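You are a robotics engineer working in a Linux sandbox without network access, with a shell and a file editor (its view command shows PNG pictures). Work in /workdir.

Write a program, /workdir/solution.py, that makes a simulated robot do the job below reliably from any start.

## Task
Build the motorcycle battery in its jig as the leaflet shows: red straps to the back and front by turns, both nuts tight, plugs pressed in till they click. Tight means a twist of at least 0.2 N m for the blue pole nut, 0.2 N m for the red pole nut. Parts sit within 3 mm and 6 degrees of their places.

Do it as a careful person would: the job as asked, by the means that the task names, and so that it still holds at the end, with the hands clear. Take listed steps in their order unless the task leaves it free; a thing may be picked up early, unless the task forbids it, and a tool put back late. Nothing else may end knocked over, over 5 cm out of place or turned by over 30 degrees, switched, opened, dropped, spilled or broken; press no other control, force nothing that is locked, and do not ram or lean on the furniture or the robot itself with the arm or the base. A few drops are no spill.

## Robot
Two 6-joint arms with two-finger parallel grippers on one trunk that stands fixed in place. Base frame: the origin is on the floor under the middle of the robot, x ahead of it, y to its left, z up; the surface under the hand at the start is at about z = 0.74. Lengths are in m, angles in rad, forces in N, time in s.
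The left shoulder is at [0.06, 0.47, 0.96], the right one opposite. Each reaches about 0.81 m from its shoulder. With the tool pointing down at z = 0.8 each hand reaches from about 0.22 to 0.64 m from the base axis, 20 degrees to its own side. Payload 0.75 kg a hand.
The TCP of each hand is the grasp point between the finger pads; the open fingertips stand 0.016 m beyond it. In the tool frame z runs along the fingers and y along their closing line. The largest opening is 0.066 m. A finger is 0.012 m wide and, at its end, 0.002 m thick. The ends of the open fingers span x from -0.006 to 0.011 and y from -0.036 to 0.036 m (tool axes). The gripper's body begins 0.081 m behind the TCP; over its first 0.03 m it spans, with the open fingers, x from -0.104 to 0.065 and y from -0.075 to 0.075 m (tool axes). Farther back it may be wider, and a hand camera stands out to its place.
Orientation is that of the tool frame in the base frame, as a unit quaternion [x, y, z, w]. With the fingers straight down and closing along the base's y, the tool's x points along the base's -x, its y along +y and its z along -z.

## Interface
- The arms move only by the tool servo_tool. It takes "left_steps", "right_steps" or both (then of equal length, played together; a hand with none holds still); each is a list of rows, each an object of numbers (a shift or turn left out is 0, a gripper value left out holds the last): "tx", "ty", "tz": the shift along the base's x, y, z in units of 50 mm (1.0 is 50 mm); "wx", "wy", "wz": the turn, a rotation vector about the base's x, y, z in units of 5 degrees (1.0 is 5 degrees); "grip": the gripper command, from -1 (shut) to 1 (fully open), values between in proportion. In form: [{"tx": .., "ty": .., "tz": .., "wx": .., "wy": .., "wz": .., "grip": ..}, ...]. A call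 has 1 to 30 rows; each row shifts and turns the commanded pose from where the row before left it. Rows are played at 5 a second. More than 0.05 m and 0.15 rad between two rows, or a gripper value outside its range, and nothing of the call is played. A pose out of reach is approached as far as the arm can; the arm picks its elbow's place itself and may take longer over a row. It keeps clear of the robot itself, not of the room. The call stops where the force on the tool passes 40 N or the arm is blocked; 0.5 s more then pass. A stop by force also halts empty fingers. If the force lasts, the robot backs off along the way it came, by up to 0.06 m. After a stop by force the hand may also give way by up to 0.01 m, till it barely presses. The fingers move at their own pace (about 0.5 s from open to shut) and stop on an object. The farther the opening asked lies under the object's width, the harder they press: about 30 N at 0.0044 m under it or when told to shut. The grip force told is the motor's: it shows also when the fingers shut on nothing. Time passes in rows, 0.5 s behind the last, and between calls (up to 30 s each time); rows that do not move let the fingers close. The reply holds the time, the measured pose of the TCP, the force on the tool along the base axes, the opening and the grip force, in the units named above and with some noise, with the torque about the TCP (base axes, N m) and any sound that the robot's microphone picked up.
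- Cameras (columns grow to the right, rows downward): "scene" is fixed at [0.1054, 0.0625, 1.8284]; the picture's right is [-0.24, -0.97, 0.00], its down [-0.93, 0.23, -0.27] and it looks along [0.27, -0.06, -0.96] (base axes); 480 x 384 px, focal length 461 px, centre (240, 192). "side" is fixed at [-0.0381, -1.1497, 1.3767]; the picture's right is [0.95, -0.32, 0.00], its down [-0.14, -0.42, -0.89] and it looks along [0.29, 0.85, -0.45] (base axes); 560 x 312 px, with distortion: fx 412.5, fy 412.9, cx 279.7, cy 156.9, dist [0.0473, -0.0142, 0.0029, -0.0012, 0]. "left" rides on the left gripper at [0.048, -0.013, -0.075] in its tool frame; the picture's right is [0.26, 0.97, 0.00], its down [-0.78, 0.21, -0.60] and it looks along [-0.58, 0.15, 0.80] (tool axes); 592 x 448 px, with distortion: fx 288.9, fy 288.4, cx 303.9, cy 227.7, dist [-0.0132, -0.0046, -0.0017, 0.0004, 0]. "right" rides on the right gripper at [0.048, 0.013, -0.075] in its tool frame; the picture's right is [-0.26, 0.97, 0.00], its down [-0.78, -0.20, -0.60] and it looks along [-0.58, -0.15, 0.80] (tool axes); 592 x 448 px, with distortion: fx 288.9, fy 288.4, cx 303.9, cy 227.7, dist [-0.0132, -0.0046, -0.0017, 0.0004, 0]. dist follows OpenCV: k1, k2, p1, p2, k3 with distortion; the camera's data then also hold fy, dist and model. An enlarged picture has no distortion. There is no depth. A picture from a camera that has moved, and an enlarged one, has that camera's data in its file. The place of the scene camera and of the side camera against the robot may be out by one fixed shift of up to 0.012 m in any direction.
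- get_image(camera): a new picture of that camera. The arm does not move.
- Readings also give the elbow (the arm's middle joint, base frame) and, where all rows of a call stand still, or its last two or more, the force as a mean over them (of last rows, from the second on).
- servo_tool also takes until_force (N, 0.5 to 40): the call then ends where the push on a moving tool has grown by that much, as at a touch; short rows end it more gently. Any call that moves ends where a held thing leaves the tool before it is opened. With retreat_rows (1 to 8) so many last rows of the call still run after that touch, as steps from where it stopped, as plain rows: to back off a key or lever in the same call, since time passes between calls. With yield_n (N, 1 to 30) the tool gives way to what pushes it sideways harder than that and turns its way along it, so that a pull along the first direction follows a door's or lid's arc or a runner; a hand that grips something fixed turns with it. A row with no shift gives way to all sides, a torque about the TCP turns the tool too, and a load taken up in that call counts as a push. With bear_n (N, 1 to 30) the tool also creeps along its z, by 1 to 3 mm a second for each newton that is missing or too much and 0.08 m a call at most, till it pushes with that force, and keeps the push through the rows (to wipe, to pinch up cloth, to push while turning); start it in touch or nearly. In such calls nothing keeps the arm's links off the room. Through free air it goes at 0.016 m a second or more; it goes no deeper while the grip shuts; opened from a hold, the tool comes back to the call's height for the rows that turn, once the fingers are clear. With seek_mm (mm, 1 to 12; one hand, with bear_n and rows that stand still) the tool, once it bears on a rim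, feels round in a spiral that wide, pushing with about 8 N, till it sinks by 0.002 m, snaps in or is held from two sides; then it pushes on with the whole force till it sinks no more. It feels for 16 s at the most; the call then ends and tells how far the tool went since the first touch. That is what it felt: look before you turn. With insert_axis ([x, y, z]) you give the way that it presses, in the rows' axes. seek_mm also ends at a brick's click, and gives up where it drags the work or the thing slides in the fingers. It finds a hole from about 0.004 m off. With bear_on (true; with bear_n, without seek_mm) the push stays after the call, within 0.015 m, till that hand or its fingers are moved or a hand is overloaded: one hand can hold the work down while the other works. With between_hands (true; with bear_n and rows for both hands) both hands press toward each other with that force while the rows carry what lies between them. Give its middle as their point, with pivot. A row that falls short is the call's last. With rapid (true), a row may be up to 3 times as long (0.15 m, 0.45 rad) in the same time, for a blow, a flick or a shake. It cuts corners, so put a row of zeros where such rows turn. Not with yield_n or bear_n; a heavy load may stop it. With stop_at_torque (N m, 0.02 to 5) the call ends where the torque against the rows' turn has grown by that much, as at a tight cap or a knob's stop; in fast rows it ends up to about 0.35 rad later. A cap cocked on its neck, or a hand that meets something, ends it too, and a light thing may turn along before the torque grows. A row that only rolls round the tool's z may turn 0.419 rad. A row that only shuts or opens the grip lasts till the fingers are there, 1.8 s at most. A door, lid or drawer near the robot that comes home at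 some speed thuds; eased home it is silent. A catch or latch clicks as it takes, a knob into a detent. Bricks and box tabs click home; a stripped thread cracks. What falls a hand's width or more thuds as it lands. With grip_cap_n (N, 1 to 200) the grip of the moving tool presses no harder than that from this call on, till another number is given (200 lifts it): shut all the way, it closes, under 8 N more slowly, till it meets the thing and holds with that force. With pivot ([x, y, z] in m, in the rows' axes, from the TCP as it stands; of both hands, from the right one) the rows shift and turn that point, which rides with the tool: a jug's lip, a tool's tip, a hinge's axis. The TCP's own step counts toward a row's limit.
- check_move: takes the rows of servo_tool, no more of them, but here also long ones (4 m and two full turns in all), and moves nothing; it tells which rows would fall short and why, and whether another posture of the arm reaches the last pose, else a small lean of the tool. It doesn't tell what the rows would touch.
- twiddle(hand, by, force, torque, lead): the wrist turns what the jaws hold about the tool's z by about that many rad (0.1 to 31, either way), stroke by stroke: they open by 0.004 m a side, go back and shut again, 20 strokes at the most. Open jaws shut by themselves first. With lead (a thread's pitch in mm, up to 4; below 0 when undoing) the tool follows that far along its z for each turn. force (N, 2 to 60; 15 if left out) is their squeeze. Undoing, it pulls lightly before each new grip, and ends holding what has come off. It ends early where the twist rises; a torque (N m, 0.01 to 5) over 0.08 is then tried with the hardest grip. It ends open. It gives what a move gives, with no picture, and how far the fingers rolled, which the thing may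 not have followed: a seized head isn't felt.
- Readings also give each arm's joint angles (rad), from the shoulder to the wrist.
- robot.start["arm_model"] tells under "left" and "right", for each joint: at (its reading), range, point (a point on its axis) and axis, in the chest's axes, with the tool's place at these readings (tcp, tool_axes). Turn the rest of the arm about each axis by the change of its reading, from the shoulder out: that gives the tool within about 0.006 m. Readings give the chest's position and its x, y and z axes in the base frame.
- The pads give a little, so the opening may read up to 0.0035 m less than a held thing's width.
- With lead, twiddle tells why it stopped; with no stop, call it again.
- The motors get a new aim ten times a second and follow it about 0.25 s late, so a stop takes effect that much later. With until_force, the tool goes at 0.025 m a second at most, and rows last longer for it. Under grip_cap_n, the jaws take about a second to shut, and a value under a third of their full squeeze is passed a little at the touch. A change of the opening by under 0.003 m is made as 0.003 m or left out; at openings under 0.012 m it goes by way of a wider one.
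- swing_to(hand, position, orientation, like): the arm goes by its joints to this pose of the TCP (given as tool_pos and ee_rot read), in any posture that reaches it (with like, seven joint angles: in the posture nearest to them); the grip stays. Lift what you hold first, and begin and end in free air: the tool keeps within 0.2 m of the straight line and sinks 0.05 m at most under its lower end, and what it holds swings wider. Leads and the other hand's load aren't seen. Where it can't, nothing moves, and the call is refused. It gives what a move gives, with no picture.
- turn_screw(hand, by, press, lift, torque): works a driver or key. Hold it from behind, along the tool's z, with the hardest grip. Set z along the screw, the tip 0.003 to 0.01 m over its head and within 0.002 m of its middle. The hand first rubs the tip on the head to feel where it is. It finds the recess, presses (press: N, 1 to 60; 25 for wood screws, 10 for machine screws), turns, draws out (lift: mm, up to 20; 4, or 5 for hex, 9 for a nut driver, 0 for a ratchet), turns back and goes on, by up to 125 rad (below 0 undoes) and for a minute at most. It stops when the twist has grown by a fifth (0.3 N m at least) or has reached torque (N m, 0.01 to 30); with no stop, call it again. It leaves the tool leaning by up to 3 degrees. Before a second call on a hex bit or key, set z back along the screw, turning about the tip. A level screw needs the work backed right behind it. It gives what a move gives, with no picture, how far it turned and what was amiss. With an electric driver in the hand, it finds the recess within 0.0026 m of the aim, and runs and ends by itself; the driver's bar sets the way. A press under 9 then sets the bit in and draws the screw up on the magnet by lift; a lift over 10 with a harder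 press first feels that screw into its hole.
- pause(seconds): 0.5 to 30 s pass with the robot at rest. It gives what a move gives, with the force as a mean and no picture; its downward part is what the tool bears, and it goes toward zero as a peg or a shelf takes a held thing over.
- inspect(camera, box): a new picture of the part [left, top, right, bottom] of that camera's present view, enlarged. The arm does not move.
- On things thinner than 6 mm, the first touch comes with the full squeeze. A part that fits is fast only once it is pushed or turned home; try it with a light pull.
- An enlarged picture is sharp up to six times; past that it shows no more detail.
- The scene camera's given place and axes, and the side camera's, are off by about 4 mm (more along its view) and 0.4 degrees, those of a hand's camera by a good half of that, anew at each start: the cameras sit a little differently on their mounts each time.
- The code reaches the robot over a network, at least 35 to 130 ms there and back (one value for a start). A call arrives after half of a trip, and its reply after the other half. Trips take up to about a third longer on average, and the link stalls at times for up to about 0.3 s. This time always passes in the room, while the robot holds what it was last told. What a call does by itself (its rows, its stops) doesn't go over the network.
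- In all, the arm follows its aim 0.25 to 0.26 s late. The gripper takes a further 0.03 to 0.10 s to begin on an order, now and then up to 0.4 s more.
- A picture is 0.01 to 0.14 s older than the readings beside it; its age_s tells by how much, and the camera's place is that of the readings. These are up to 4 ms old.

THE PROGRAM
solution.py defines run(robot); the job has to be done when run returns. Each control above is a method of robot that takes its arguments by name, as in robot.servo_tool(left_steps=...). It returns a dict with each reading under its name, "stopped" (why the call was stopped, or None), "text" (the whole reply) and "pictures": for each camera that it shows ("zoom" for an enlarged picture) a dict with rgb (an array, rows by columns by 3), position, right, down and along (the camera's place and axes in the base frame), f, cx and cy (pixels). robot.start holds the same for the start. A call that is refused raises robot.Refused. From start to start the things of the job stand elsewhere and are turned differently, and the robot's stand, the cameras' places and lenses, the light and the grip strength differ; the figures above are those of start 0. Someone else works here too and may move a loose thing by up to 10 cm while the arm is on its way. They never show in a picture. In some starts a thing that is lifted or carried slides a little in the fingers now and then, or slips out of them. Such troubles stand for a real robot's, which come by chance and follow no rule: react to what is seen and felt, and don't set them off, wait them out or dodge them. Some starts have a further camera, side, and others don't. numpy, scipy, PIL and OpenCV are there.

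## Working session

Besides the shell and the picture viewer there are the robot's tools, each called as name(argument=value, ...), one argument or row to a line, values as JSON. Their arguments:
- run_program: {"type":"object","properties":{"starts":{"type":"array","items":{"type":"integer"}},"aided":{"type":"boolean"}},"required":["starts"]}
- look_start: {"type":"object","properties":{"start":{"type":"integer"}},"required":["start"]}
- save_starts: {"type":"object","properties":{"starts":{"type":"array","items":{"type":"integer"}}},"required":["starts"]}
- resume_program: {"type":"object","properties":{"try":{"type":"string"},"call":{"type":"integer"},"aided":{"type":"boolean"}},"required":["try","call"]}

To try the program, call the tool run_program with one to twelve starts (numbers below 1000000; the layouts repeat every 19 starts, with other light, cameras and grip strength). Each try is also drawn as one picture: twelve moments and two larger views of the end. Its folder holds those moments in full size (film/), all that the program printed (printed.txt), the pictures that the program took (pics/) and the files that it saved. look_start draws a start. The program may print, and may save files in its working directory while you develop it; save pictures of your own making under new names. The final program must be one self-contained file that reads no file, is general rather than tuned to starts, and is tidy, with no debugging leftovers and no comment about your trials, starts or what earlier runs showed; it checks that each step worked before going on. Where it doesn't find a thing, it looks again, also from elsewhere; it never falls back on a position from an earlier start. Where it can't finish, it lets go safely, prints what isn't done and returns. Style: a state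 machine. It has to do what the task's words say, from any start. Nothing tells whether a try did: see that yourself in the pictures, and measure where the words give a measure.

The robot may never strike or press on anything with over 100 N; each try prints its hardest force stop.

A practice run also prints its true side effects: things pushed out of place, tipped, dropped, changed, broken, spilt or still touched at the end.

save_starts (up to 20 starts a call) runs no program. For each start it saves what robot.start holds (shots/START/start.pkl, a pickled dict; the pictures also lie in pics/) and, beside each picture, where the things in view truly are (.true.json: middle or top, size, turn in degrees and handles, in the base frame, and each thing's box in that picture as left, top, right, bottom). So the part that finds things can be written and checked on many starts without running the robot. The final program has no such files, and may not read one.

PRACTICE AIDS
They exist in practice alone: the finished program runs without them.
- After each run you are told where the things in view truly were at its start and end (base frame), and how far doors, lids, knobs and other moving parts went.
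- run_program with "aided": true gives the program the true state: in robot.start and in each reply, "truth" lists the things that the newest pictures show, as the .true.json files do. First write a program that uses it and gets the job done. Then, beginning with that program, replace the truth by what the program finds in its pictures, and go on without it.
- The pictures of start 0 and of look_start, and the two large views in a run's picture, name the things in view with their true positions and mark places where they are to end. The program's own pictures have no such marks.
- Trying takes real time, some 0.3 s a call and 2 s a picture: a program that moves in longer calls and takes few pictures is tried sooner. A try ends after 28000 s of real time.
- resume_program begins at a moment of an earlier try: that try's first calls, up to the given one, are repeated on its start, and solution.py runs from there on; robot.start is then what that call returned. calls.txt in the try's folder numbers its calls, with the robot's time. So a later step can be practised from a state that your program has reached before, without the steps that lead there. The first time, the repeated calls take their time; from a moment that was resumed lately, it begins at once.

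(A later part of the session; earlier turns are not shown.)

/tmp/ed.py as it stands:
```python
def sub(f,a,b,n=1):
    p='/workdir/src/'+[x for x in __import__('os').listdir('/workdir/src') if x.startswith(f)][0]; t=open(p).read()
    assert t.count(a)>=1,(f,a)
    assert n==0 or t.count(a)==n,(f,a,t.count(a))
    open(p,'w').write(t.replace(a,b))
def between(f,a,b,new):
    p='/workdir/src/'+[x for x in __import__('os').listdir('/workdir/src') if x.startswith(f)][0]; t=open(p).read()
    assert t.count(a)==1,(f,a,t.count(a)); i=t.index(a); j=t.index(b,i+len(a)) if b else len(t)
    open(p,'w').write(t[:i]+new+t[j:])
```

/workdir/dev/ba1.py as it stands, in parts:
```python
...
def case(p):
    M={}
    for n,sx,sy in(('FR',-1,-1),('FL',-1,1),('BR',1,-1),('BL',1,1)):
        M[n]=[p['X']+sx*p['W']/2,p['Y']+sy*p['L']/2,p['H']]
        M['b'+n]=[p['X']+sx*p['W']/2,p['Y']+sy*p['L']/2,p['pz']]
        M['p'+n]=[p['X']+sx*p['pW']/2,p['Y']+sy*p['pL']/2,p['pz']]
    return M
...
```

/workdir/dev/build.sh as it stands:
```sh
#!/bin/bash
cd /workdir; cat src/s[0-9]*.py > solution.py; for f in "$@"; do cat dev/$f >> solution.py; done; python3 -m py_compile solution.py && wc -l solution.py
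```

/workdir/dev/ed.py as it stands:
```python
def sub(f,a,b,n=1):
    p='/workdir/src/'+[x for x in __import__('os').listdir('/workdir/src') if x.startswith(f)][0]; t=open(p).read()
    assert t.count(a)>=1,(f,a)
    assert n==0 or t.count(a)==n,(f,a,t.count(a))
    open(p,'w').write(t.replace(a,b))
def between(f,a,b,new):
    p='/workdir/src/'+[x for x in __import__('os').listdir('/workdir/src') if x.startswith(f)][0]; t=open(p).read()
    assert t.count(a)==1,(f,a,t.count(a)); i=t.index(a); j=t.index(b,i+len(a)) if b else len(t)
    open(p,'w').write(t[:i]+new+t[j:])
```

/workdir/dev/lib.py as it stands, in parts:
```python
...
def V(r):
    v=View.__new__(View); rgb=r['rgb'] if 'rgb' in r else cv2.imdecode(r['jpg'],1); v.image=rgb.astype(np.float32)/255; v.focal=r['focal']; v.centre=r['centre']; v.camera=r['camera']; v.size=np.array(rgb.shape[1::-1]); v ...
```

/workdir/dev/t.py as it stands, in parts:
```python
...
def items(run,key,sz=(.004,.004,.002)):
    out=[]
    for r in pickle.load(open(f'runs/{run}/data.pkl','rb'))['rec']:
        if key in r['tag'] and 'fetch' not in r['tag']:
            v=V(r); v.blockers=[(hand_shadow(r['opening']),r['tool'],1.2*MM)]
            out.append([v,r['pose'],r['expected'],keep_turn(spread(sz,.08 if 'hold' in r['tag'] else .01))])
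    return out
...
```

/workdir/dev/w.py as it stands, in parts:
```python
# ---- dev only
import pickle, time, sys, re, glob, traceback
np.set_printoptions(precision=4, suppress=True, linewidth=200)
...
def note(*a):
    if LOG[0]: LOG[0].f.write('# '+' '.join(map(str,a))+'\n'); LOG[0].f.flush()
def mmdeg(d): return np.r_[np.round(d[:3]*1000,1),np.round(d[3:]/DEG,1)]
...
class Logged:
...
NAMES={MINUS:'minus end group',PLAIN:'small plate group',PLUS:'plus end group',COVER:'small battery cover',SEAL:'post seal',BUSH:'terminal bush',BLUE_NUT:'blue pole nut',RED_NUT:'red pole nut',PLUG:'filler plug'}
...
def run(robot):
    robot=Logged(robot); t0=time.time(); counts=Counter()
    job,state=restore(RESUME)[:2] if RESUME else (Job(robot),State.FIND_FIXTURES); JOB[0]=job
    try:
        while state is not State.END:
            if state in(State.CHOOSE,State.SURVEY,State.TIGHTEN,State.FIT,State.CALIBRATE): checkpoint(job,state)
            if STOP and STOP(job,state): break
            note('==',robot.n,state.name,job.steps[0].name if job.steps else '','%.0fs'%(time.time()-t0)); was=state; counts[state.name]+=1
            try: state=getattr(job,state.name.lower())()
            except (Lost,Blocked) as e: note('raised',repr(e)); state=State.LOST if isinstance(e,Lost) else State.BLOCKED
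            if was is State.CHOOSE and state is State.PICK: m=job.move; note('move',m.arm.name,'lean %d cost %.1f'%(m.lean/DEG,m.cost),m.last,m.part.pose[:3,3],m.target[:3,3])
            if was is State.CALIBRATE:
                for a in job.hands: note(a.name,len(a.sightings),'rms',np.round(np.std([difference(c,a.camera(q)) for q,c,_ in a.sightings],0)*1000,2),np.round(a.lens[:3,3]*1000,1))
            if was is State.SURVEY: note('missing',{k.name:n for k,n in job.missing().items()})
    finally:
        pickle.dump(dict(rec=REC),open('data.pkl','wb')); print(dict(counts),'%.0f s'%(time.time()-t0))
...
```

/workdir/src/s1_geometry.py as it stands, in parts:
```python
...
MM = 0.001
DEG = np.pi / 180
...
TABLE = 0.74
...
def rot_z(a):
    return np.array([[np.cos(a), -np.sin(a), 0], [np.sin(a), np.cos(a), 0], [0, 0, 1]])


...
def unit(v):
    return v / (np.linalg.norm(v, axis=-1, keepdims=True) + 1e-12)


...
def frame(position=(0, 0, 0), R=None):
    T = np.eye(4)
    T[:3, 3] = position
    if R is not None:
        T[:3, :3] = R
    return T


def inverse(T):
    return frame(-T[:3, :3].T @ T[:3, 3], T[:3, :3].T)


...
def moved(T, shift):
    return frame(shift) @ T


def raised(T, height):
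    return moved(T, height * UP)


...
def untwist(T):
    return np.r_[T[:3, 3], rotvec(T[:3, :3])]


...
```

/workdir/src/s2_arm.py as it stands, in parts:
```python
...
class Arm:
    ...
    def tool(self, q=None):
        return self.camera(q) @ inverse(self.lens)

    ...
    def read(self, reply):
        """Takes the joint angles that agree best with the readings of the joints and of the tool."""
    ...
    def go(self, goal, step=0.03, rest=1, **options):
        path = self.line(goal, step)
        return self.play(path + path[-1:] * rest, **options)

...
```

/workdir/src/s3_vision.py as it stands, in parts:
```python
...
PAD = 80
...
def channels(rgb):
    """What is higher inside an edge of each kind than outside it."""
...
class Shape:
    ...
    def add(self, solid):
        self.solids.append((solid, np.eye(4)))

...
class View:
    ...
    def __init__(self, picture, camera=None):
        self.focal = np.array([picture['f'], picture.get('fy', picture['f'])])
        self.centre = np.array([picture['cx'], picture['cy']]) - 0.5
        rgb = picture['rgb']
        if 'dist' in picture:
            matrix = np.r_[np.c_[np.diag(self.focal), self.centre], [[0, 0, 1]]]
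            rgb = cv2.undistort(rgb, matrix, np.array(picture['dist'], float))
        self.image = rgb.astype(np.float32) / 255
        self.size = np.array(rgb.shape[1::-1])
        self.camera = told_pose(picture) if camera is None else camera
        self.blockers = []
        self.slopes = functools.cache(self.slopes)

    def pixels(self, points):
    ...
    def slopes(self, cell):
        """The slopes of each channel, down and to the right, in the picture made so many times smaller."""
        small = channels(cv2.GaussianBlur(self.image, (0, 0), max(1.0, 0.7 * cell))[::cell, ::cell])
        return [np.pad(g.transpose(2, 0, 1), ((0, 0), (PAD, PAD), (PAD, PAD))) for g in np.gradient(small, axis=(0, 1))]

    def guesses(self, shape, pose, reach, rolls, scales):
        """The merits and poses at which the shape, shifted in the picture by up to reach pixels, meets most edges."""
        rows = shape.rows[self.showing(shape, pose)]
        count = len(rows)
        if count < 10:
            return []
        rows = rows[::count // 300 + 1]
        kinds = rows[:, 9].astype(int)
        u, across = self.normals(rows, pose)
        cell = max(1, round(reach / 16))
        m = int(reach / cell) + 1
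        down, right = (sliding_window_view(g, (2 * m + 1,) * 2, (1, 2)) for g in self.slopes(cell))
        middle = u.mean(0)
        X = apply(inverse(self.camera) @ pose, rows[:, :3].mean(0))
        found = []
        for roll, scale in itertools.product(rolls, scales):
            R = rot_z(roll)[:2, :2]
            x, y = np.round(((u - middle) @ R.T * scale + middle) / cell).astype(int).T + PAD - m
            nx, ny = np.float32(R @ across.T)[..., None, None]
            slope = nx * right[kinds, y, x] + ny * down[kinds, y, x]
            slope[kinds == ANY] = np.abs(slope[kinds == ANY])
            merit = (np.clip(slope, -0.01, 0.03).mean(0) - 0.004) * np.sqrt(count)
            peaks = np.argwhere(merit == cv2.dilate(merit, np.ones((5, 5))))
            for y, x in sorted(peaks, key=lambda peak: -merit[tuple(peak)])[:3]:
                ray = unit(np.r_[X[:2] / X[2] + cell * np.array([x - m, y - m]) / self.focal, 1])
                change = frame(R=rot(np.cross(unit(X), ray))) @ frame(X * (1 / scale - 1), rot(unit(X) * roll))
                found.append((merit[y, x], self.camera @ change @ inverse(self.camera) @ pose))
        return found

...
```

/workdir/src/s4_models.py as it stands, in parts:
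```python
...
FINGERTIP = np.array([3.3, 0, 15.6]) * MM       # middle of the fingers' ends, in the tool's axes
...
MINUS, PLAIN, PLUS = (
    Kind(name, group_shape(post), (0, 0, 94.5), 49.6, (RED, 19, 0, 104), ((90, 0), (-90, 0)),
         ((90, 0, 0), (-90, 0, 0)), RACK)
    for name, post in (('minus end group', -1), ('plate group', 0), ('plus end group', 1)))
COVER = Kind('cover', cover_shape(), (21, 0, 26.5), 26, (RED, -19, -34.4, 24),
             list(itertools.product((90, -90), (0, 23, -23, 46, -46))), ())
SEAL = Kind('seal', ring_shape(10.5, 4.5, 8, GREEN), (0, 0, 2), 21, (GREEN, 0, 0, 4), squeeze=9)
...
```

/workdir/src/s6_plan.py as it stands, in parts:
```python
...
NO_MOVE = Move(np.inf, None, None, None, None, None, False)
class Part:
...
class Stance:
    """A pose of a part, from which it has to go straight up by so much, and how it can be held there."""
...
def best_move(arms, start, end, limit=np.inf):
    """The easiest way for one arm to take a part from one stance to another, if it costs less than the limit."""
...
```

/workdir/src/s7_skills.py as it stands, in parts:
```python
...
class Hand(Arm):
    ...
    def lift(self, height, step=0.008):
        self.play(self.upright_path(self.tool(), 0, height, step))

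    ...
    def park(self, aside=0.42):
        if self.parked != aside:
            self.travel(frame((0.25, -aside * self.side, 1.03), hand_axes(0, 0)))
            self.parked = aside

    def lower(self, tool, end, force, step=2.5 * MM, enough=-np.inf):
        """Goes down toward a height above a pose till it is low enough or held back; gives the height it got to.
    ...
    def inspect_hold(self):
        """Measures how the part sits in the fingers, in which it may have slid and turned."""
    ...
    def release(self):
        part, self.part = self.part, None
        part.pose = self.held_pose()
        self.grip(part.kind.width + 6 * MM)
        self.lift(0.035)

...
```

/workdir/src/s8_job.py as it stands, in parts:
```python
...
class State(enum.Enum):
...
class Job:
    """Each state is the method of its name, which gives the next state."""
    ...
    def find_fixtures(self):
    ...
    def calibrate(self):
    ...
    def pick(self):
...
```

```bash
cd /workdir; cat > /tmp/e1.py <<'EOF'
exec(open('/workdir/dev/ed.py').read())
sub('s3','''        self.slopes = functools.cache(self.slopes)
''','''        self.known_slopes = {}
''')
between('s3','''        small = channels(cv2.GaussianBlur''','    def guesses','''        if cell not in self.known_slopes:
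            small = channels(cv2.GaussianBlur(self.image, (0, 0), max(1.0, 0.7 * cell))[::cell, ::cell])
            self.known_slopes[cell] = [np.pad(g.transpose(2, 0, 1), ((0, 0), (PAD, PAD), (PAD, PAD)))
                                       for g in np.gradient(small, axis=(0, 1))]
        return self.known_slopes[cell]

''')
EOF
python3 /tmp/e1.py; sed -i 's/v.blockers=\[\]; return v/v.blockers=[]; v.known_slopes={}; return v/' dev/lib.py
sed -i "s/'%.0fs'%(time.time()-t0)); was/'%.0fs cpu %.0f %dMB'%(time.time()-t0,time.process_time(),resource.getrusage(0).ru_maxrss\/1024)); was/; s/import pickle, time,/import resource, pickle, time,/" dev/w.py
cat > dev/x30.py <<'EOF'

def run(robot):
    robot=Logged(robot); job=Job(robot); JOB[0]=job; t0=time.time()
    job.find_fixtures(); job.calibrate(); T=job.table
    INV={v:k for k,v in NAMES.items()}
    mg=[t for t in robot.start['truth'] if t['name']=='minus end group'][0]
    off=(T.case[:3,3]-(np.array(mg['centre'])+(0.02,-0.262,0)))*(1,1,0)
    def truth():
        for h in job.hands: h.park()
        robot.get_image(camera='scene'); T.parts.clear()
        for t in robot.last:
            k=INV.get(t['name'])
            if k is None or t['tilt']>3 or t['centre'][2]<0.7: continue
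            R=rot_z((t['yaw']+90)*DEG); P=frame(np.array(t['centre'])+off,R)@frame(-k.middle)
            T.add(Part(k,P,k.holder is not None and P[2,3]>TABLE+0.003))
    truth(); out=[]
    for cycle in range(30):
        kind=(PLAIN,COVER,SEAL)[cycle%3]
        ms=[best_move(job.hands,Stance(T,p,p.pose),Stance(T,p,p.pose)) for p in T.parts if p.kind is kind]
        m=min(ms+[NO_MOVE],key=lambda m:m.cost)
        if m.arm is None: out.append('-'); continue
        job.move=m._replace(last=True); h=m.arm; part=m.part; sup=part.supplied
        note('==',robot.n,kind.name,'%dMB'%(resource.getrusage(0).ru_maxrss/1024)); phase='pick'
        try:
            if job.pick() is not State.FIT: truth(); out.append('m'); continue
            home=part.pose; h0=h.hold; phase='up'
            h.lift(0.02 if kind is PLAIN else 0.02,0.025); phase='carry'
            A=h.tool()
            if kind is PLAIN:
                for _ in range(2): h.go(raised(A,-0.03)); h.go(A)
            else:
                d=unit((h.shoulder-A[:3,3])*(1,1,0))*0.05
                for _ in range(2): h.go(moved(A,d)); h.go(A)
            phase='look'; h.inspect_hold(); d=mmdeg(untwist(frame(-FINGERTIP)@h.hold@inverse(h0)@frame(FINGERTIP)))
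            phase='down'; tool=home@inverse(h.hold); h.go(raised(tool,0.01),0.01); h.lower(tool,-8*MM,4,1.5*MM,0.5*MM); h.release(); part.pose=home; part.supplied=sup
            out.append(kind.name[0]+(str(d[[0,2,4]].tolist()) if np.abs(d[[0,2]]).max()>2.5 or abs(d[4])>4 else ''))
        except (Lost,Blocked) as e:
            out.append('%s:%s@%s/%d'%(kind.name[0],type(e).__name__,phase,robot.n))
            if h.part: h.release()
            truth()
    print(' '.join(out),'%dMB %ds'%(resource.getrusage(0).ru_maxrss/1024,time.time()-t0))
EOF
dev/build.sh w.py x30.py
```

```text
2007 solution.py
```

run_program(
  starts=[2,8,16,19,20],
  aided=true,
)

```text
start 2: the program ran to its end; ended at 1236 s after 716 calls; force stops 0; side effects: none; picture: runs/029_start2/film.png
truly, at the start (base frame, m): minus end group middle [0.39, 0.352, 0.816], turned -90.0 degrees; small plate group middle [0.39, 0.46, 0.8], turned -90.0 degrees; small plate group middle [0.39, 0.28, 0.8], turned -90.0 degrees; small plate group middle [0.39, 0.388, 0.8], turned -90.0 degrees; small plate group middle [0.39, 0.316, 0.8], turned -90.0 degrees; plus end group middle [0.39, 0.424, 0.816], turned 90.0 degrees; small battery cover middle [0.497, -0.121, 0.758], turned 79.0 degrees; post seal middle [0.261, 0.068, 0.744], turned -98.0 degrees; terminal bush middle [0.281, 0.151, 0.744], turned 107.0 degrees; post seal middle [0.546, 0.062, 0.744], turned 155.0 degrees; terminal bush middle [0.282, -0.011, 0.744], turned 77.0 degrees; blue pole nut middle [0.372, -0.127, 0.747], turned -94.0 degrees; red pole nut middle [0.255, -0.061, 0.747], turned -69.0 degrees; filler plug middle [0.294, -0.263, 0.759], turned -90.0 degrees; filler plug middle [0.33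, -0.263, 0.759], turned -90.0 degrees; filler plug middle [0.366, -0.263, 0.759], turned -90.0 degrees
truly, at the end (base frame, m): minus end group middle [0.39, 0.352, 0.816], turned -90.0 degrees; small plate group middle [0.404, 0.461, 0.797], turned -90.0 degrees; small plate group middle [0.389, 0.28, 0.8], turned -88.0 degrees; small plate group middle [0.389, 0.388, 0.8], turned -90.0 degrees; small plate group middle [0.39, 0.316, 0.8], turned -90.0 degrees; plus end group middle [0.39, 0.424, 0.816], turned 90.0 degrees; small battery cover middle [0.48, -0.124, 0.758], turned 74.0 degrees; post seal middle [0.259, 0.089, 0.744], turned -113.0 degrees; terminal bush middle [0.281, 0.151, 0.744], turned 107.0 degrees; post seal middle [0.546, 0.062, 0.744], turned 155.0 degrees; terminal bush middle [0.282, -0.011, 0.744], turned 77.0 degrees; blue pole nut middle [0.372, -0.127, 0.747], turned -94.0 degrees; red pole nut middle [0.255, -0.061, 0.747], turned -69.0 degrees; filler plug middle [0.294, -0.263, 0.759], turned -90.0 degrees; filler plug middle [0.33, -0.263, 0.759], turned -90.0 degrees; filler plug middle [0.366, -0.263, 0.759], turned -90.0 degrees
p c s p c s:Lost@carry/188 p:Lost@carry/208 c s p c s p:Lost@pick/337 c[1.3, 4.1, -0.9] s p[-0.3, 6.4, -0.2] c s p c s p:Lost@pick/532 c s p c s p c s 189MB 742s

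start 8: the program ran to its end; ended at 1075 s after 711 calls; force stops 0; side effects: none; picture: runs/029_start8/film.png
truly, at the start (base frame, m): minus end group middle [0.54, 0.402, 0.816], turned -90.0 degrees; small plate group middle [0.54, 0.51, 0.8], turned -90.0 degrees; small plate group middle [0.54, 0.33, 0.8], turned -90.0 degrees; small plate group middle [0.54, 0.438, 0.8], turned -90.0 degrees; small plate group middle [0.54, 0.366, 0.8], turned -90.0 degrees; plus end group middle [0.54, 0.474, 0.816], turned 90.0 degrees; small battery cover middle [0.674, -0.129, 0.758], turned 59.0 degrees; post seal middle [0.46, 0.131, 0.744], turned 81.0 degrees; terminal bush middle [0.585, -0.299, 0.744], turned -150.0 degrees; post seal middle [0.461, -0.02, 0.744], turned -92.0 degrees; terminal bush middle [0.656, 0.198, 0.744], turned -22.0 degrees; blue pole nut middle [0.465, -0.076, 0.747], turned -82.0 degrees; red pole nut middle [0.394, -0.116, 0.747], turned -107.0 degrees; filler plug middle [0.444, -0.213, 0.759], turned -90.0 degrees; filler plug middle [0.48, -0.213, 0.759], turned -90.0 degrees; filler plug middle [0.516, -0.213, 0.759], turned -90.0 degrees
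truly, at the end (base frame, m): minus end group middle [0.54, 0.402, 0.816], turned -90.0 degrees; small plate group middle [0.541, 0.51, 0.8], turned -89.0 degrees; small plate group middle [0.539, 0.33, 0.8], turned -89.0 degrees; small plate group middle [0.539, 0.437, 0.8], turned -89.0 degrees; small plate group middle [0.539, 0.366, 0.8], turned -90.0 degrees; plus end group middle [0.54, 0.474, 0.816], turned 90.0 degrees; small battery cover middle [0.628, -0.156, 0.758], turned 56.0 degrees; post seal middle [0.435, 0.217, 0.744], turned 120.0 degrees; terminal bush middle [0.585, -0.299, 0.744], turned -150.0 degrees; post seal middle [0.461, -0.02, 0.744], turned -92.0 degrees; terminal bush middle [0.656, 0.198, 0.744], turned -22.0 degrees; blue pole nut middle [0.465, -0.076, 0.747], turned -82.0 degrees; red pole nut middle [0.394, -0.116, 0.747], turned -107.0 degrees; filler plug middle [0.444, -0.213, 0.759], turned -90.0 degrees; filler plug middle [0.48, -0.213, 0.759], turned -90.0 degrees; filler plug middle [0.516, -0.213, 0.759], turned -90.0 degrees
708 minus end group in cell 1: the part is not where it was
p c s p c s p c s:Lost@down/255 p c:Lost@carry/297 s p c s p c s p c s p c s[-3.0, 0.1, -0.0] p c s p c[3.3, 5.6, 0.1] m 190MB 670s

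start 16: the program ran to its end; ended at 1052 s after 690 calls; force stops 0; side effects: none; picture: runs/029_start16/film.png
truly, at the start (base frame, m): minus end group middle [0.49, 0.302, 0.816], turned -90.0 degrees; small plate group middle [0.49, 0.41, 0.8], turned -90.0 degrees; small plate group middle [0.49, 0.23, 0.8], turned -90.0 degrees; small plate group middle [0.49, 0.338, 0.8], turned -90.0 degrees; small plate group middle [0.49, 0.266, 0.8], turned -90.0 degrees; plus end group middle [0.49, 0.374, 0.816], turned 90.0 degrees; small battery cover middle [0.621, -0.268, 0.758], turned -39.0 degrees; post seal middle [0.329, -0.329, 0.744], turned 55.0 degrees; terminal bush middle [0.316, -0.223, 0.744], turned 68.0 degrees; post seal middle [0.626, -0.423, 0.744], turned 2.0 degrees; terminal bush middle [0.627, -0.054, 0.744], turned -59.0 degrees; blue pole nut middle [0.463, -0.185, 0.747], turned -40.0 degrees; red pole nut middle [0.536, -0.143, 0.747], turned -82.0 degrees; filler plug middle [0.394, -0.313, 0.759], turned -90.0 degrees; filler plug middle [0.43, -0.313, 0.759], turned -90.0 degrees; filler plug middle [0.358, -0.224, 0.749], turned 12.0 degrees
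truly, at the end (base frame, m): minus end group middle [0.49, 0.302, 0.816], turned -90.0 degrees; small plate group middle [0.489, 0.41, 0.8], turned -88.0 degrees; small plate group middle [0.489, 0.23, 0.8], turned -89.0 degrees; small plate group middle [0.489, 0.338, 0.8], turned -89.0 degrees; small plate group middle [0.489, 0.266, 0.8], turned -90.0 degrees; plus end group middle [0.49, 0.374, 0.816], turned 90.0 degrees; small battery cover middle [0.622, -0.263, 0.758], turned -31.0 degrees; post seal middle [0.334, -0.33, 0.744], turned 49.0 degrees; terminal bush middle [0.316, -0.223, 0.744], turned 68.0 degrees; post seal middle [0.623, -0.422, 0.744], turned 10.0 degrees; terminal bush middle [0.627, -0.054, 0.744], turned -59.0 degrees; blue pole nut middle [0.463, -0.185, 0.747], turned -40.0 degrees; red pole nut middle [0.536, -0.143, 0.747], turned -82.0 degrees; filler plug middle [0.394, -0.313, 0.759], turned -90.0 degrees; filler plug middle [0.43, -0.313, 0.759], turned -90.0 degrees; filler plug middle [0.358, -0.224, 0.749], turned 12.0 degrees
416 minus end group in cell 1: the fingers missed the part
p:Lost@pick/67 c s p c s p c s p c s p c s[-0.9, 0.4, -4.1] p m s p c s p c s p:Lost@pick/581 c:Lost@carry/598 s p c s 188MB 652s

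start 19: the program ran to its end; ended at 1157 s after 705 calls; force stops 0; side effects: none; picture: runs/029_start19/film.png
truly, at the start (base frame, m): minus end group middle [0.39, 0.302, 0.816], turned -90.0 degrees; small plate group middle [0.39, 0.41, 0.8], turned -90.0 degrees; small plate group middle [0.39, 0.23, 0.8], turned -90.0 degrees; small plate group middle [0.39, 0.338, 0.8], turned -90.0 degrees; small plate group middle [0.39, 0.266, 0.8], turned -90.0 degrees; plus end group middle [0.39, 0.374, 0.816], turned 90.0 degrees; small battery cover middle [0.424, -0.155, 0.758], turned -174.0 degrees; post seal middle [0.257, 0.112, 0.744], turned -129.0 degrees; terminal bush middle [0.246, -0.205, 0.744], turned 84.0 degrees; post seal middle [0.337, -0.44, 0.744], turned 69.0 degrees; terminal bush middle [0.519, 0.029, 0.744], turned -179.0 degrees; blue pole nut middle [0.377, -0.248, 0.747], turned 30.0 degrees; red pole nut middle [0.305, -0.234, 0.747], turned -73.0 degrees; filler plug middle [0.294, -0.313, 0.759], turned -90.0 degrees; filler plug middle [0.33, -0.313, 0.759], turned -90.0 degrees; filler plug middle [0.366, -0.313, 0.759], turned -90.0 degrees
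truly, at the end (base frame, m): minus end group middle [0.39, 0.302, 0.816], turned -90.0 degrees; small plate group middle [0.392, 0.409, 0.8], turned -89.0 degrees; small plate group middle [0.39, 0.23, 0.8], turned -89.0 degrees; small plate group middle [0.389, 0.337, 0.8], turned -89.0 degrees; small plate group middle [0.389, 0.266, 0.8], turned -88.0 degrees; plus end group middle [0.39, 0.374, 0.816], turned 90.0 degrees; small battery cover middle [0.419, -0.154, 0.758], turned -175.0 degrees; post seal middle [0.257, 0.112, 0.744], turned -129.0 degrees; terminal bush middle [0.246, -0.205, 0.744], turned 84.0 degrees; post seal middle [0.336, -0.438, 0.744], turned 69.0 degrees; terminal bush middle [0.519, 0.029, 0.744], turned -179.0 degrees; blue pole nut middle [0.377, -0.248, 0.747], turned 30.0 degrees; red pole nut middle [0.305, -0.234, 0.747], turned -73.0 degrees; filler plug middle [0.294, -0.313, 0.759], turned -90.0 degrees; filler plug middle [0.33, -0.313, 0.759], turned -90.0 degrees; filler plug middle [0.366, -0.313, 0.759], turned -90.0 degrees
308 minus end group in cell 1: the fingers missed the part
p c s p c s p c s p c m p c s p c s p c s p c[-4.3, -0.0, -0.2] s p c s p c s 186MB 695s

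start 20: the program ran to its end; ended at 1045 s after 688 calls; force stops 0; side effects: none; picture: runs/029_start20/film.png
truly, at the start (base frame, m): minus end group middle [0.39, 0.402, 0.816], turned -90.0 degrees; small plate group middle [0.39, 0.51, 0.8], turned -90.0 degrees; small plate group middle [0.39, 0.33, 0.8], turned -90.0 degrees; small plate group middle [0.39, 0.438, 0.8], turned -90.0 degrees; small plate group middle [0.39, 0.366, 0.8], turned -90.0 degrees; plus end group middle [0.39, 0.474, 0.816], turned 90.0 degrees; small battery cover middle [0.44, -0.093, 0.758], turned 110.0 degrees; post seal middle [0.463, -0.219, 0.744], turned -83.0 degrees; terminal bush middle [0.35, -0.344, 0.744], turned 19.0 degrees; post seal middle [0.238, -0.145, 0.744], turned -172.0 degrees; terminal bush middle [0.31, 0.114, 0.744], turned -156.0 degrees; blue pole nut middle [0.338, -0.092, 0.747], turned -84.0 degrees; red pole nut middle [0.24, -0.031, 0.747], turned -63.0 degrees; filler plug middle [0.294, -0.213, 0.759], turned -90.0 degrees; filler plug middle [0.33, -0.213, 0.759], turned -90.0 degrees; filler plug middle [0.366, -0.213, 0.759], turned -90.0 degrees
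truly, at the end (base frame, m): minus end group middle [0.39, 0.402, 0.816], turned -90.0 degrees; small plate group middle [0.39, 0.51, 0.8], turned -89.0 degrees; small plate group middle [0.389, 0.33, 0.8], turned -89.0 degrees; small plate group middle [0.39, 0.438, 0.8], turned -89.0 degrees; small plate group middle [0.391, 0.366, 0.8], turned -89.0 degrees; plus end group middle [0.39, 0.474, 0.816], turned 90.0 degrees; small battery cover middle [0.429, -0.096, 0.758], turned 110.0 degrees; post seal middle [0.461, -0.22, 0.744], turned -83.0 degrees; terminal bush middle [0.35, -0.344, 0.744], turned 19.0 degrees; post seal middle [0.238, -0.145, 0.744], turned -172.0 degrees; terminal bush middle [0.31, 0.114, 0.744], turned -156.0 degrees; blue pole nut middle [0.338, -0.092, 0.747], turned -84.0 degrees; red pole nut middle [0.24, -0.031, 0.747], turned -63.0 degrees; filler plug middle [0.294, -0.213, 0.759], turned -90.0 degrees; filler plug middle [0.33, -0.213, 0.759], turned -90.0 degrees; filler plug middle [0.366, -0.213, 0.759], turned -90.0 degrees
p c s p c s p c s p c s p c s p c s p[0.4, 6.1, 0.1] c s p c s:Lost@pick/560 p c s p c s 181MB 636s
```

```bash
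cd /workdir; wc -l src/*.py dev/*.py; cat src/s1_geometry.py src/s2_arm.py
```

```text
   164 src/s1_geometry.py
   243 src/s2_arm.py
   259 src/s3_vision.py
   230 src/s4_models.py
   191 src/s5_look.py
   225 src/s6_plan.py
   245 src/s7_skills.py
   307 src/s8_job.py
    27 dev/b1.py
    15 dev/b2.py
    56 dev/ba1.py
    66 dev/base.py
    16 dev/cal1.py
     9 dev/cal2.py
    33 dev/cal3.py
    19 dev/dry.py
    24 dev/e1.py
    48 dev/e2.py
    17 dev/e3.py
    16 dev/e4.py
    18 dev/e5.py
    11 dev/e6.py
    21 dev/e7.py
     9 dev/ed.py
    24 dev/fing.py
    15 dev/fr.py
    12 dev/fs.py
    43 dev/lib.py
    40 dev/m1.py
    33 dev/m2.py
    35 dev/p1.py
    22 dev/refine.py
    12 dev/show.py
    15 dev/t.py
   156 dev/vis0.py
   102 dev/w.py
   104 dev/wrap.py
    16 dev/x1.py
    19 dev/x10.py
    20 dev/x11.py
     5 dev/x2.py
    26 dev/x3.py
    41 dev/x30.py
    24 dev/x4.py
    37 dev/x5.py
    36 dev/x6.py
    29 dev/x7.py
    13 dev/x8.py
    25 dev/x9.py
  3173 total
import enum
import functools
import itertools
from collections import Counter, namedtuple

import cv2
import numpy as np
from numpy.lib.stride_tricks import sliding_window_view
from scipy.linalg import block_diag
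from scipy.ndimage import distance_transform_edt, gaussian_filter1d
from scipy.spatial import ConvexHull
from scipy.spatial.transform import Rotation

MM = 0.001
DEG = np.pi / 180
UP = np.array([0.0, 0.0, 1.0])
TABLE = 0.74


# ---------------------------------------------------------------- geometry

def rot_y(a):
    return np.array([[np.cos(a), 0, np.sin(a)], [0, 1, 0], [-np.sin(a), 0, np.cos(a)]])


def rot_z(a):
    return np.array([[np.cos(a), -np.sin(a), 0], [np.sin(a), np.cos(a), 0], [0, 0, 1]])


def rot(vector):
    return cv2.Rodrigues(np.array(vector, float))[0]


def rotvec(R):
    return Rotation.from_matrix(R).as_rotvec()


def unit(v):
    return v / (np.linalg.norm(v, axis=-1, keepdims=True) + 1e-12)


def skew(v):
    return np.array([[0, -v[2], v[1]], [v[2], 0, -v[0]], [-v[1], v[0], 0]])


def frame(position=(0, 0, 0), R=None):
    T = np.eye(4)
    T[:3, 3] = position
    if R is not None:
        T[:3, :3] = R
    return T


def inverse(T):
    return frame(-T[:3, :3].T @ T[:3, 3], T[:3, :3].T)


def apply(T, points):
    return np.asarray(points) @ T[:3, :3].T + T[:3, 3]


def moved(T, shift):
    return frame(shift) @ T


def raised(T, height):
    return moved(T, height * UP)


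def twist(x):
    return frame(x[:3], rot(x[3:]))


def untwist(T):
    return np.r_[T[:3, 3], rotvec(T[:3, :3])]


def adjoint(T):
    """Carries a twist from T's own axes into those of its parent."""
    R = T[:3, :3]
    return np.block([[R, skew(T[:3, 3]) @ R], [np.zeros((3, 3)), R]])


def difference(A, B):
    """Shift and turn, in world axes, that lead from frame B to frame A."""
    return np.r_[A[:3, 3] - B[:3, 3], rotvec(A[:3, :3] @ B[:3, :3].T)]


def blend(A, B, t):
    d = difference(B, A) * t
    return frame(A[:3, 3] + d[:3], rot(d[3:]) @ A[:3, :3])


def tilt_of(T):
    return np.arccos(np.clip(T[2, 2], -1, 1))


def hand_axes(yaw, lean):
    """Fingers down and closing level; a positive lean lays the hand over toward its camera."""
    return rot_z(yaw) @ rot_y(np.pi - lean)


def spread(shift, turn):
    """Covariance of a pose from its standard deviations, each a number or three."""
    return np.diag(np.r_[np.broadcast_to(shift, 3), np.broadcast_to(turn, 3)] ** 2)


def carried(T, covariance):
    """A covariance given in T's own axes, told in those of its parent."""
    return adjoint(T) @ covariance @ adjoint(T).T


def turned_about(point, R):
    return frame(point, R) @ frame(-np.asarray(point))


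class Solid:
    """The convex hull of some points."""

    def __init__(self, points):
        self.points = np.array(points, float).reshape(-1, 3)
        hull = ConvexHull(self.points)
        planes, self.triangles = hull.equations, self.points[hull.simplices]
        self.planes = planes[np.unique(np.round(planes, 5), axis=0, return_index=True)[1]]

    def distance(self, points):
        return (points @ self.planes[:, :3].T + self.planes[:, 3]).max(-1)

    def cloud(self, spacing=4 * MM):
        """Points all over its surface."""
        points = []
        for a, b, c in self.triangles:
            n = int(np.linalg.norm([a - b, b - c, c - a], axis=1).max() / spacing) + 1
            i, j = np.triu_indices(n + 1)
            points.append(a + np.outer(i / n, b - a) + np.outer(1 - j / n, c - a))
        points = np.concatenate(points)
        return points[np.unique(np.round(points / spacing), axis=0, return_index=True)[1]]

    def hides(self, points, eye, margin=0.0):
        a = points @ self.planes[:, :3].T + self.planes[:, 3] - margin
        b = self.planes[:, :3] @ eye + self.planes[:, 3] - margin
        with np.errstate(divide='ignore', invalid='ignore'):
            t = a / (a - b)
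        enter = np.where(a > 0, np.where(b > 0, 2, t), 0).max(1)
        leave = np.where((b > 0) & (a <= 0), t, 1).min(1)
        return enter < leave


def box(low, high):
    return Solid(list(itertools.product(*zip(low, high))))


def polygon(x, y, z, radius, corners=24):
    a = np.arange(corners) * 2 * np.pi / corners
    return np.c_[x + radius * np.cos(a), y + radius * np.sin(a), np.full(corners, z)]


def oblong(x, y, z):
    return np.array([(x[0], y[0], z), (x[1], y[0], z), (x[1], y[1], z), (x[0], y[1], z)])


def column(x, y, radius, bottom, top):
    return Solid([polygon(x, y, z, radius, 12) for z in (bottom, top)])


# ---------------------------------------------------------------- one arm

UPPER_ARM, ELBOW_ANGLE, FOREARM, HAND = 0.30585, 0.19595, 0.3, 0.1997
MAX_OPENING = 0.066
FRICTION = np.array([3.2, 12.0, 6.5, 2.6, 3.0, 2.4]) * 1e-3     # rad by which each joint trails
DROOP = np.array([0, 2.6, 2.0, 10.0, 8.0, 0]) * 1e-3            # rad by which it sinks for each N m

# What the readings leave out: joint offsets, sag, stand, link lengths and camera mount.
OFFSET, SAG, STAND, LENGTH, MOUNT = np.s_[0:6], np.s_[6:12], np.s_[12:15], np.s_[15:17], np.s_[17:23]
ERROR_SIZES = np.r_[[0.04] * 6, 1e-6, 0.002, 0.003, 0.01, 0.012, 1e-6, [0.012] * 3, [0.002] * 2,
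                    0.003, 0.003, 0.004, [0.005] * 3]


class Lost(Exception):
    """The part is no longer between the fingers."""


class Blocked(Exception):
    """The hand did not get where it was sent."""


class Arm:
    """Kinematics, calibration and motion of one arm. Poses are true poses, not read ones."""

    def __init__(self, robot, name):
        self.robot, self.name = robot, name
        self.side = -1 if name == 'left' else 1
        start = robot.start
        self.shoulder = np.add(start['chest position'], start['arm_model'][name]['point'][1])
        self.errors = np.zeros(len(ERROR_SIZES))
        self.doubt = np.diag(ERROR_SIZES ** 2)
        self.sightings = []
        self.lag = np.zeros(6)
        self.clicked = False
        self.read(start)
        self.mount = inverse(self.chain(self.q)[0]) @ told_pose(start['pictures'][name])
        self.lens = self.mount

    def chain(self, q, stretch=(0, 0)):
        """The tool's pose, and a point on and the axis of each joint."""
        waist = rot_z(self.side * q[0])
        elbow = self.shoulder + waist @ rot_y(q[1] + ELBOW_ANGLE)[:, 2] * (UPPER_ARM + stretch[0])
        forearm = waist @ rot_y(q[1] + q[2])
        wrist = elbow + forearm[:, 2] * (FOREARM + stretch[1])
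        fork = forearm @ rot_z(self.side * q[3])
        R = fork @ rot_y(q[4]) @ rot_z(self.side * q[5])
        points = np.array([self.shoulder, self.shoulder, elbow, wrist, wrist, wrist])
        axes = np.array([self.side * UP, waist[:, 1], waist[:, 1],
                         self.side * forearm[:, 2], fork[:, 1], self.side * R[:, 2]])
        return frame(wrist + R[:, 2] * HAND, R), points, axes

    def jacobian(self, q, point):
        _, points, axes = self.chain(q)
        return np.c_[np.cross(axes, point - points), axes].T

    def weight_torques(self, q):
        tool, points, axes = self.chain(q)
        centres = np.array([0.3 * points[1] + 0.7 * points[2], 0.4 * points[2] + 0.6 * points[3],
                            apply(tool, (-0.012, 0, -0.12))])
        borne = np.array([[8, 7, 7.4]] * 2 + [[0, 7, 7.4]] + [[0, 0, 7.4]] * 3)
        levers = borne @ centres - borne.sum(1)[:, None] * points
        return levers[:, 0] * axes[:, 1] - levers[:, 1] * axes[:, 0]

    def solve(self, tool):
        """The joint angles of the ideal arm for a pose; one too far is approached."""
        wrist = tool[:3, 3] - tool[:3, 2] * HAND - self.shoulder
        d = min(np.linalg.norm(wrist), UPPER_ARM + FOREARM - 0.003)
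        heading = np.arctan2(wrist[1], wrist[0])
        fall = np.arctan2(np.hypot(*wrist[:2]), wrist[2])
        upper = fall - np.arccos((UPPER_ARM ** 2 + d * d - FOREARM ** 2) / (2 * UPPER_ARM * d))
        lower = fall + np.arccos((FOREARM ** 2 + d * d - UPPER_ARM ** 2) / (2 * FOREARM * d))
        M = (rot_z(heading) @ rot_y(lower)).T @ tool[:3, :3]
        return np.array([self.side * heading, upper - ELBOW_ANGLE, lower - upper + ELBOW_ANGLE,
                         self.side * np.arctan2(M[1, 2], M[0, 2]), np.arccos(np.clip(M[2, 2], -1, 1)),
                         self.side * np.arctan2(M[2, 1], -M[2, 0])])

    def bend(self, q):
        return self.errors[OFFSET] + self.errors[SAG] * self.weight_torques(q)

    def camera(self, q=None):
        q = self.q if q is None else q
        flange = self.chain(q + self.bend(q), self.errors[LENGTH])[0]
        return moved(flange, self.errors[STAND]) @ twist(self.errors[MOUNT]) @ self.mount

    def tool(self, q=None):
        return self.camera(q) @ inverse(self.lens)

    def flange(self, tool):
        return moved(tool @ self.lens @ inverse(twist(self.errors[MOUNT]) @ self.mount), -self.errors[STAND])

    def joints_for(self, tool):
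        """The joint readings at which the tool truly has this pose."""
        flange = self.flange(tool)
        q = self.solve(flange)
        q = self.solve(moved(flange, self.chain(q)[0][:3, 3] - self.chain(q, self.errors[LENGTH])[0][:3, 3]))
        return q - self.bend(q - self.errors[OFFSET])

    def stretch(self, tool):
        """How far the wrist is from the shoulder."""
        flange = self.flange(tool)
        return np.linalg.norm(flange[:3, 3] - flange[:3, 2] * HAND - self.shoulder) - self.errors[LENGTH].sum()

    def strain(self, tool):
        """0 for an easy pose, 1 or more for one at the arm's limits."""
        stretch = self.stretch(tool)
        if not 0.2 < stretch < 0.6:
            return 9.0
        q = self.joints_for(tool)
        return max(0, (stretch - 0.55) / 0.048, (abs(q[3]) - 1.3) / 0.6, (0.55 - q[4]) / 0.3,
                   (q[4] - 2.0) / 0.13, (abs(q[5]) - 2.6) / 0.35, (q[2] - 2.6) / 0.3)

    # Calibration

    def sensitivity(self, q):
        """How the camera shifts and turns, in world axes, with each of the errors."""
        flange, points, axes = self.chain(q + self.bend(q))
        eye = apply(flange, self.mount[:3, 3])
        joints = self.jacobian(q + self.bend(q), eye)
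        shifts = np.c_[np.eye(3), unit(points[2] - points[1]), unit(points[3] - points[2])]
        return np.c_[joints, joints * self.weight_torques(q), np.r_[shifts, 0 * shifts],
                     adjoint(moved(flange, -eye))]

    def calibrate(self):
        """Fits the errors to the sightings: joint readings, the camera's pose seen there, its covariance."""
        for _ in range(3):
            information = np.diag(ERROR_SIZES ** -2.0)
            pull = -information @ self.errors
            for q, camera, covariance in self.sightings:
                miss = difference(camera, self.camera(q))
                weight = np.linalg.inv(covariance + spread(0.4 * MM, 0.1 * DEG))
                if len(self.sightings) > 4:
                    weight = weight / (1 + miss @ weight @ miss / 30)
                J = self.sensitivity(q)
                information += J.T @ weight @ J
                pull += J.T @ weight @ miss
            self.errors += np.linalg.solve(information, pull)
        self.doubt = np.linalg.inv(information)

    def camera_covariance(self):
        J = self.sensitivity(self.q)
        return J @ self.doubt @ J.T + spread(0.5 * MM, 0.15 * DEG)

    # Motion

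    def read(self, reply):
        """Takes the joint angles that agree best with the readings of the joints and of the tool."""
        self.reply = reply
        q = np.delete(np.array(reply[self.name + '_joint angles'], float), 2)
        tool = frame(reply[self.name + '_tool_pos'], Rotation.from_quat(reply[self.name + '_ee_rot']).as_matrix())
        trust = np.repeat([1 / 0.13, 1 / 0.9], 3)
        A = np.r_[self.jacobian(q, tool[:3, 3]) * trust[:, None], np.eye(6) / 0.6]
        self.q = q + np.linalg.lstsq(A, np.r_[difference(tool, self.chain(q)[0]) * trust, np.zeros(6)], rcond=None)[0]
        self.opening = reply[self.name + '_opening']
        self.force = np.array(reply[self.name + '_contact_force'])
        self.torque = np.array(reply[self.name + '_torque'])

    def command(self, q, lag):
        return self.chain(q + lag - DROOP * self.weight_torques(q))[0]

    def rows_between(self, A, B):
        step = difference(B, A)
        count = int(max(np.linalg.norm(step[:3]) / 0.048, np.linalg.norm(step[3:]) / 0.145)) + 1
        values = np.r_[step[:3] / 0.05, step[3:] / (5 * DEG)] / count
        return [dict(zip(('tx', 'ty', 'tz', 'wx', 'wy', 'wz'), map(float, values))) for _ in range(count)]

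    def servo(self, rows, **options):
        """Tells whether all rows were played."""
        self.read(self.robot.servo_tool(**{self.name + '_steps': rows}, **options))
        text = self.reply['text']
        self.clicked |= any(sound in text.partition('heard')[2] for sound in ('snap', 'click'))
        if not self.reply['stopped'] and 'out of reach' not in text:
            return True
        self.lag = np.zeros(6)
        if 'left the tool' in text:
            raise Lost
        return False

    def play(self, path, touching=False, **options):
        """Passes through joint readings, a row each, leading every joint by what it trails."""
        q, lag, way = self.q.copy(), self.lag.copy(), np.zeros(6)
        last = self.command(q, lag)
        rows = []
        for target in path:
            moving = np.abs(target - q) > 0.0008
            way = np.where(moving, np.sign(target - q), way)
            lag = np.where(way != 0, way * FRICTION, np.clip(lag, -FRICTION, FRICTION))
            q = np.where(moving, target, q)
            aim = self.command(q, lag)
            rows += self.rows_between(last, aim)
            last = aim
        for k in range(0, len(rows), 30):
            if not self.servo(rows[k:k + 30], **options):
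                return False
        self.lag = lag + q - self.q
        if not touching:
            self.lag = np.clip(self.lag, -FRICTION, FRICTION)
        return True

    def line(self, goal, step=0.03, start=None):
        """Joint readings along the straight way to a pose."""
        start = self.tool() if start is None else start
        d = difference(goal, start)
        count = int(max(np.linalg.norm(d[:3]) / step, np.linalg.norm(d[3:]) / (4 * step))) + 1
        return [self.joints_for(blend(start, goal, k / count)) for k in range(1, count + 1)]

    def sweep(self, goal, low=np.zeros(3), **options):
        """A long way by the joints, on which a point of the tool does not sink below the straight line."""
        q0, q1 = self.q, self.joints_for(goal)
        A, B = self.chain(q0)[0], self.chain(q1)[0]
        turns = np.abs(q1 - q0)
        count = int(max(np.linalg.norm(B[:3, 3] - A[:3, 3]) / 0.036, turns[3:].sum() / 0.2, turns.max() / 0.13)) + 2
        path = []
        for t in np.arange(1, count + 1) / count:
            q = (1 - t) * q0 + t * q1
            tool = self.chain(q)[0]
            dip = ((1 - t) * apply(A, low) + t * apply(B, low) - apply(tool, low))[2]
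            path.append(np.r_[self.solve(raised(tool, dip))[:3], q[3:]] if dip > 0.002 else q)
        return self.play(path + path[-1:] * 2, **options)

    def go(self, goal, step=0.03, rest=1, **options):
        path = self.line(goal, step)
        return self.play(path + path[-1:] * rest, **options)

    def grip(self, opening, **options):
        """Moves the fingers alone."""
        row = {'grip': float(np.clip(2 * opening / MAX_OPENING - 1, -1, 1))}
        before = self.q
        self.servo([row], **options)
        self.lag += before - self.q

    def align(self, goal, allowed, point=np.zeros(3), tries=6):
        """Corrects the pose till a point of the tool is within the allowed shifts and turns of its place."""
        for attempt in range(tries + 1):
            now = self.tool() @ frame(point)
            miss = difference(goal @ frame(point), now) / allowed
            if np.hypot(*miss[:2]) < 1 and np.abs(miss).max() < 1:
                return True
            if attempt < tries:
                A = np.r_[self.jacobian(self.q, now[:3, 3]) / allowed[:, None], np.diag(0.15 / 0.003 * FRICTION / 0.004)]
                self.play([self.q + np.linalg.lstsq(A, np.r_[miss, np.zeros(6)], rcond=None)[0]] * 2)
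        return False
```

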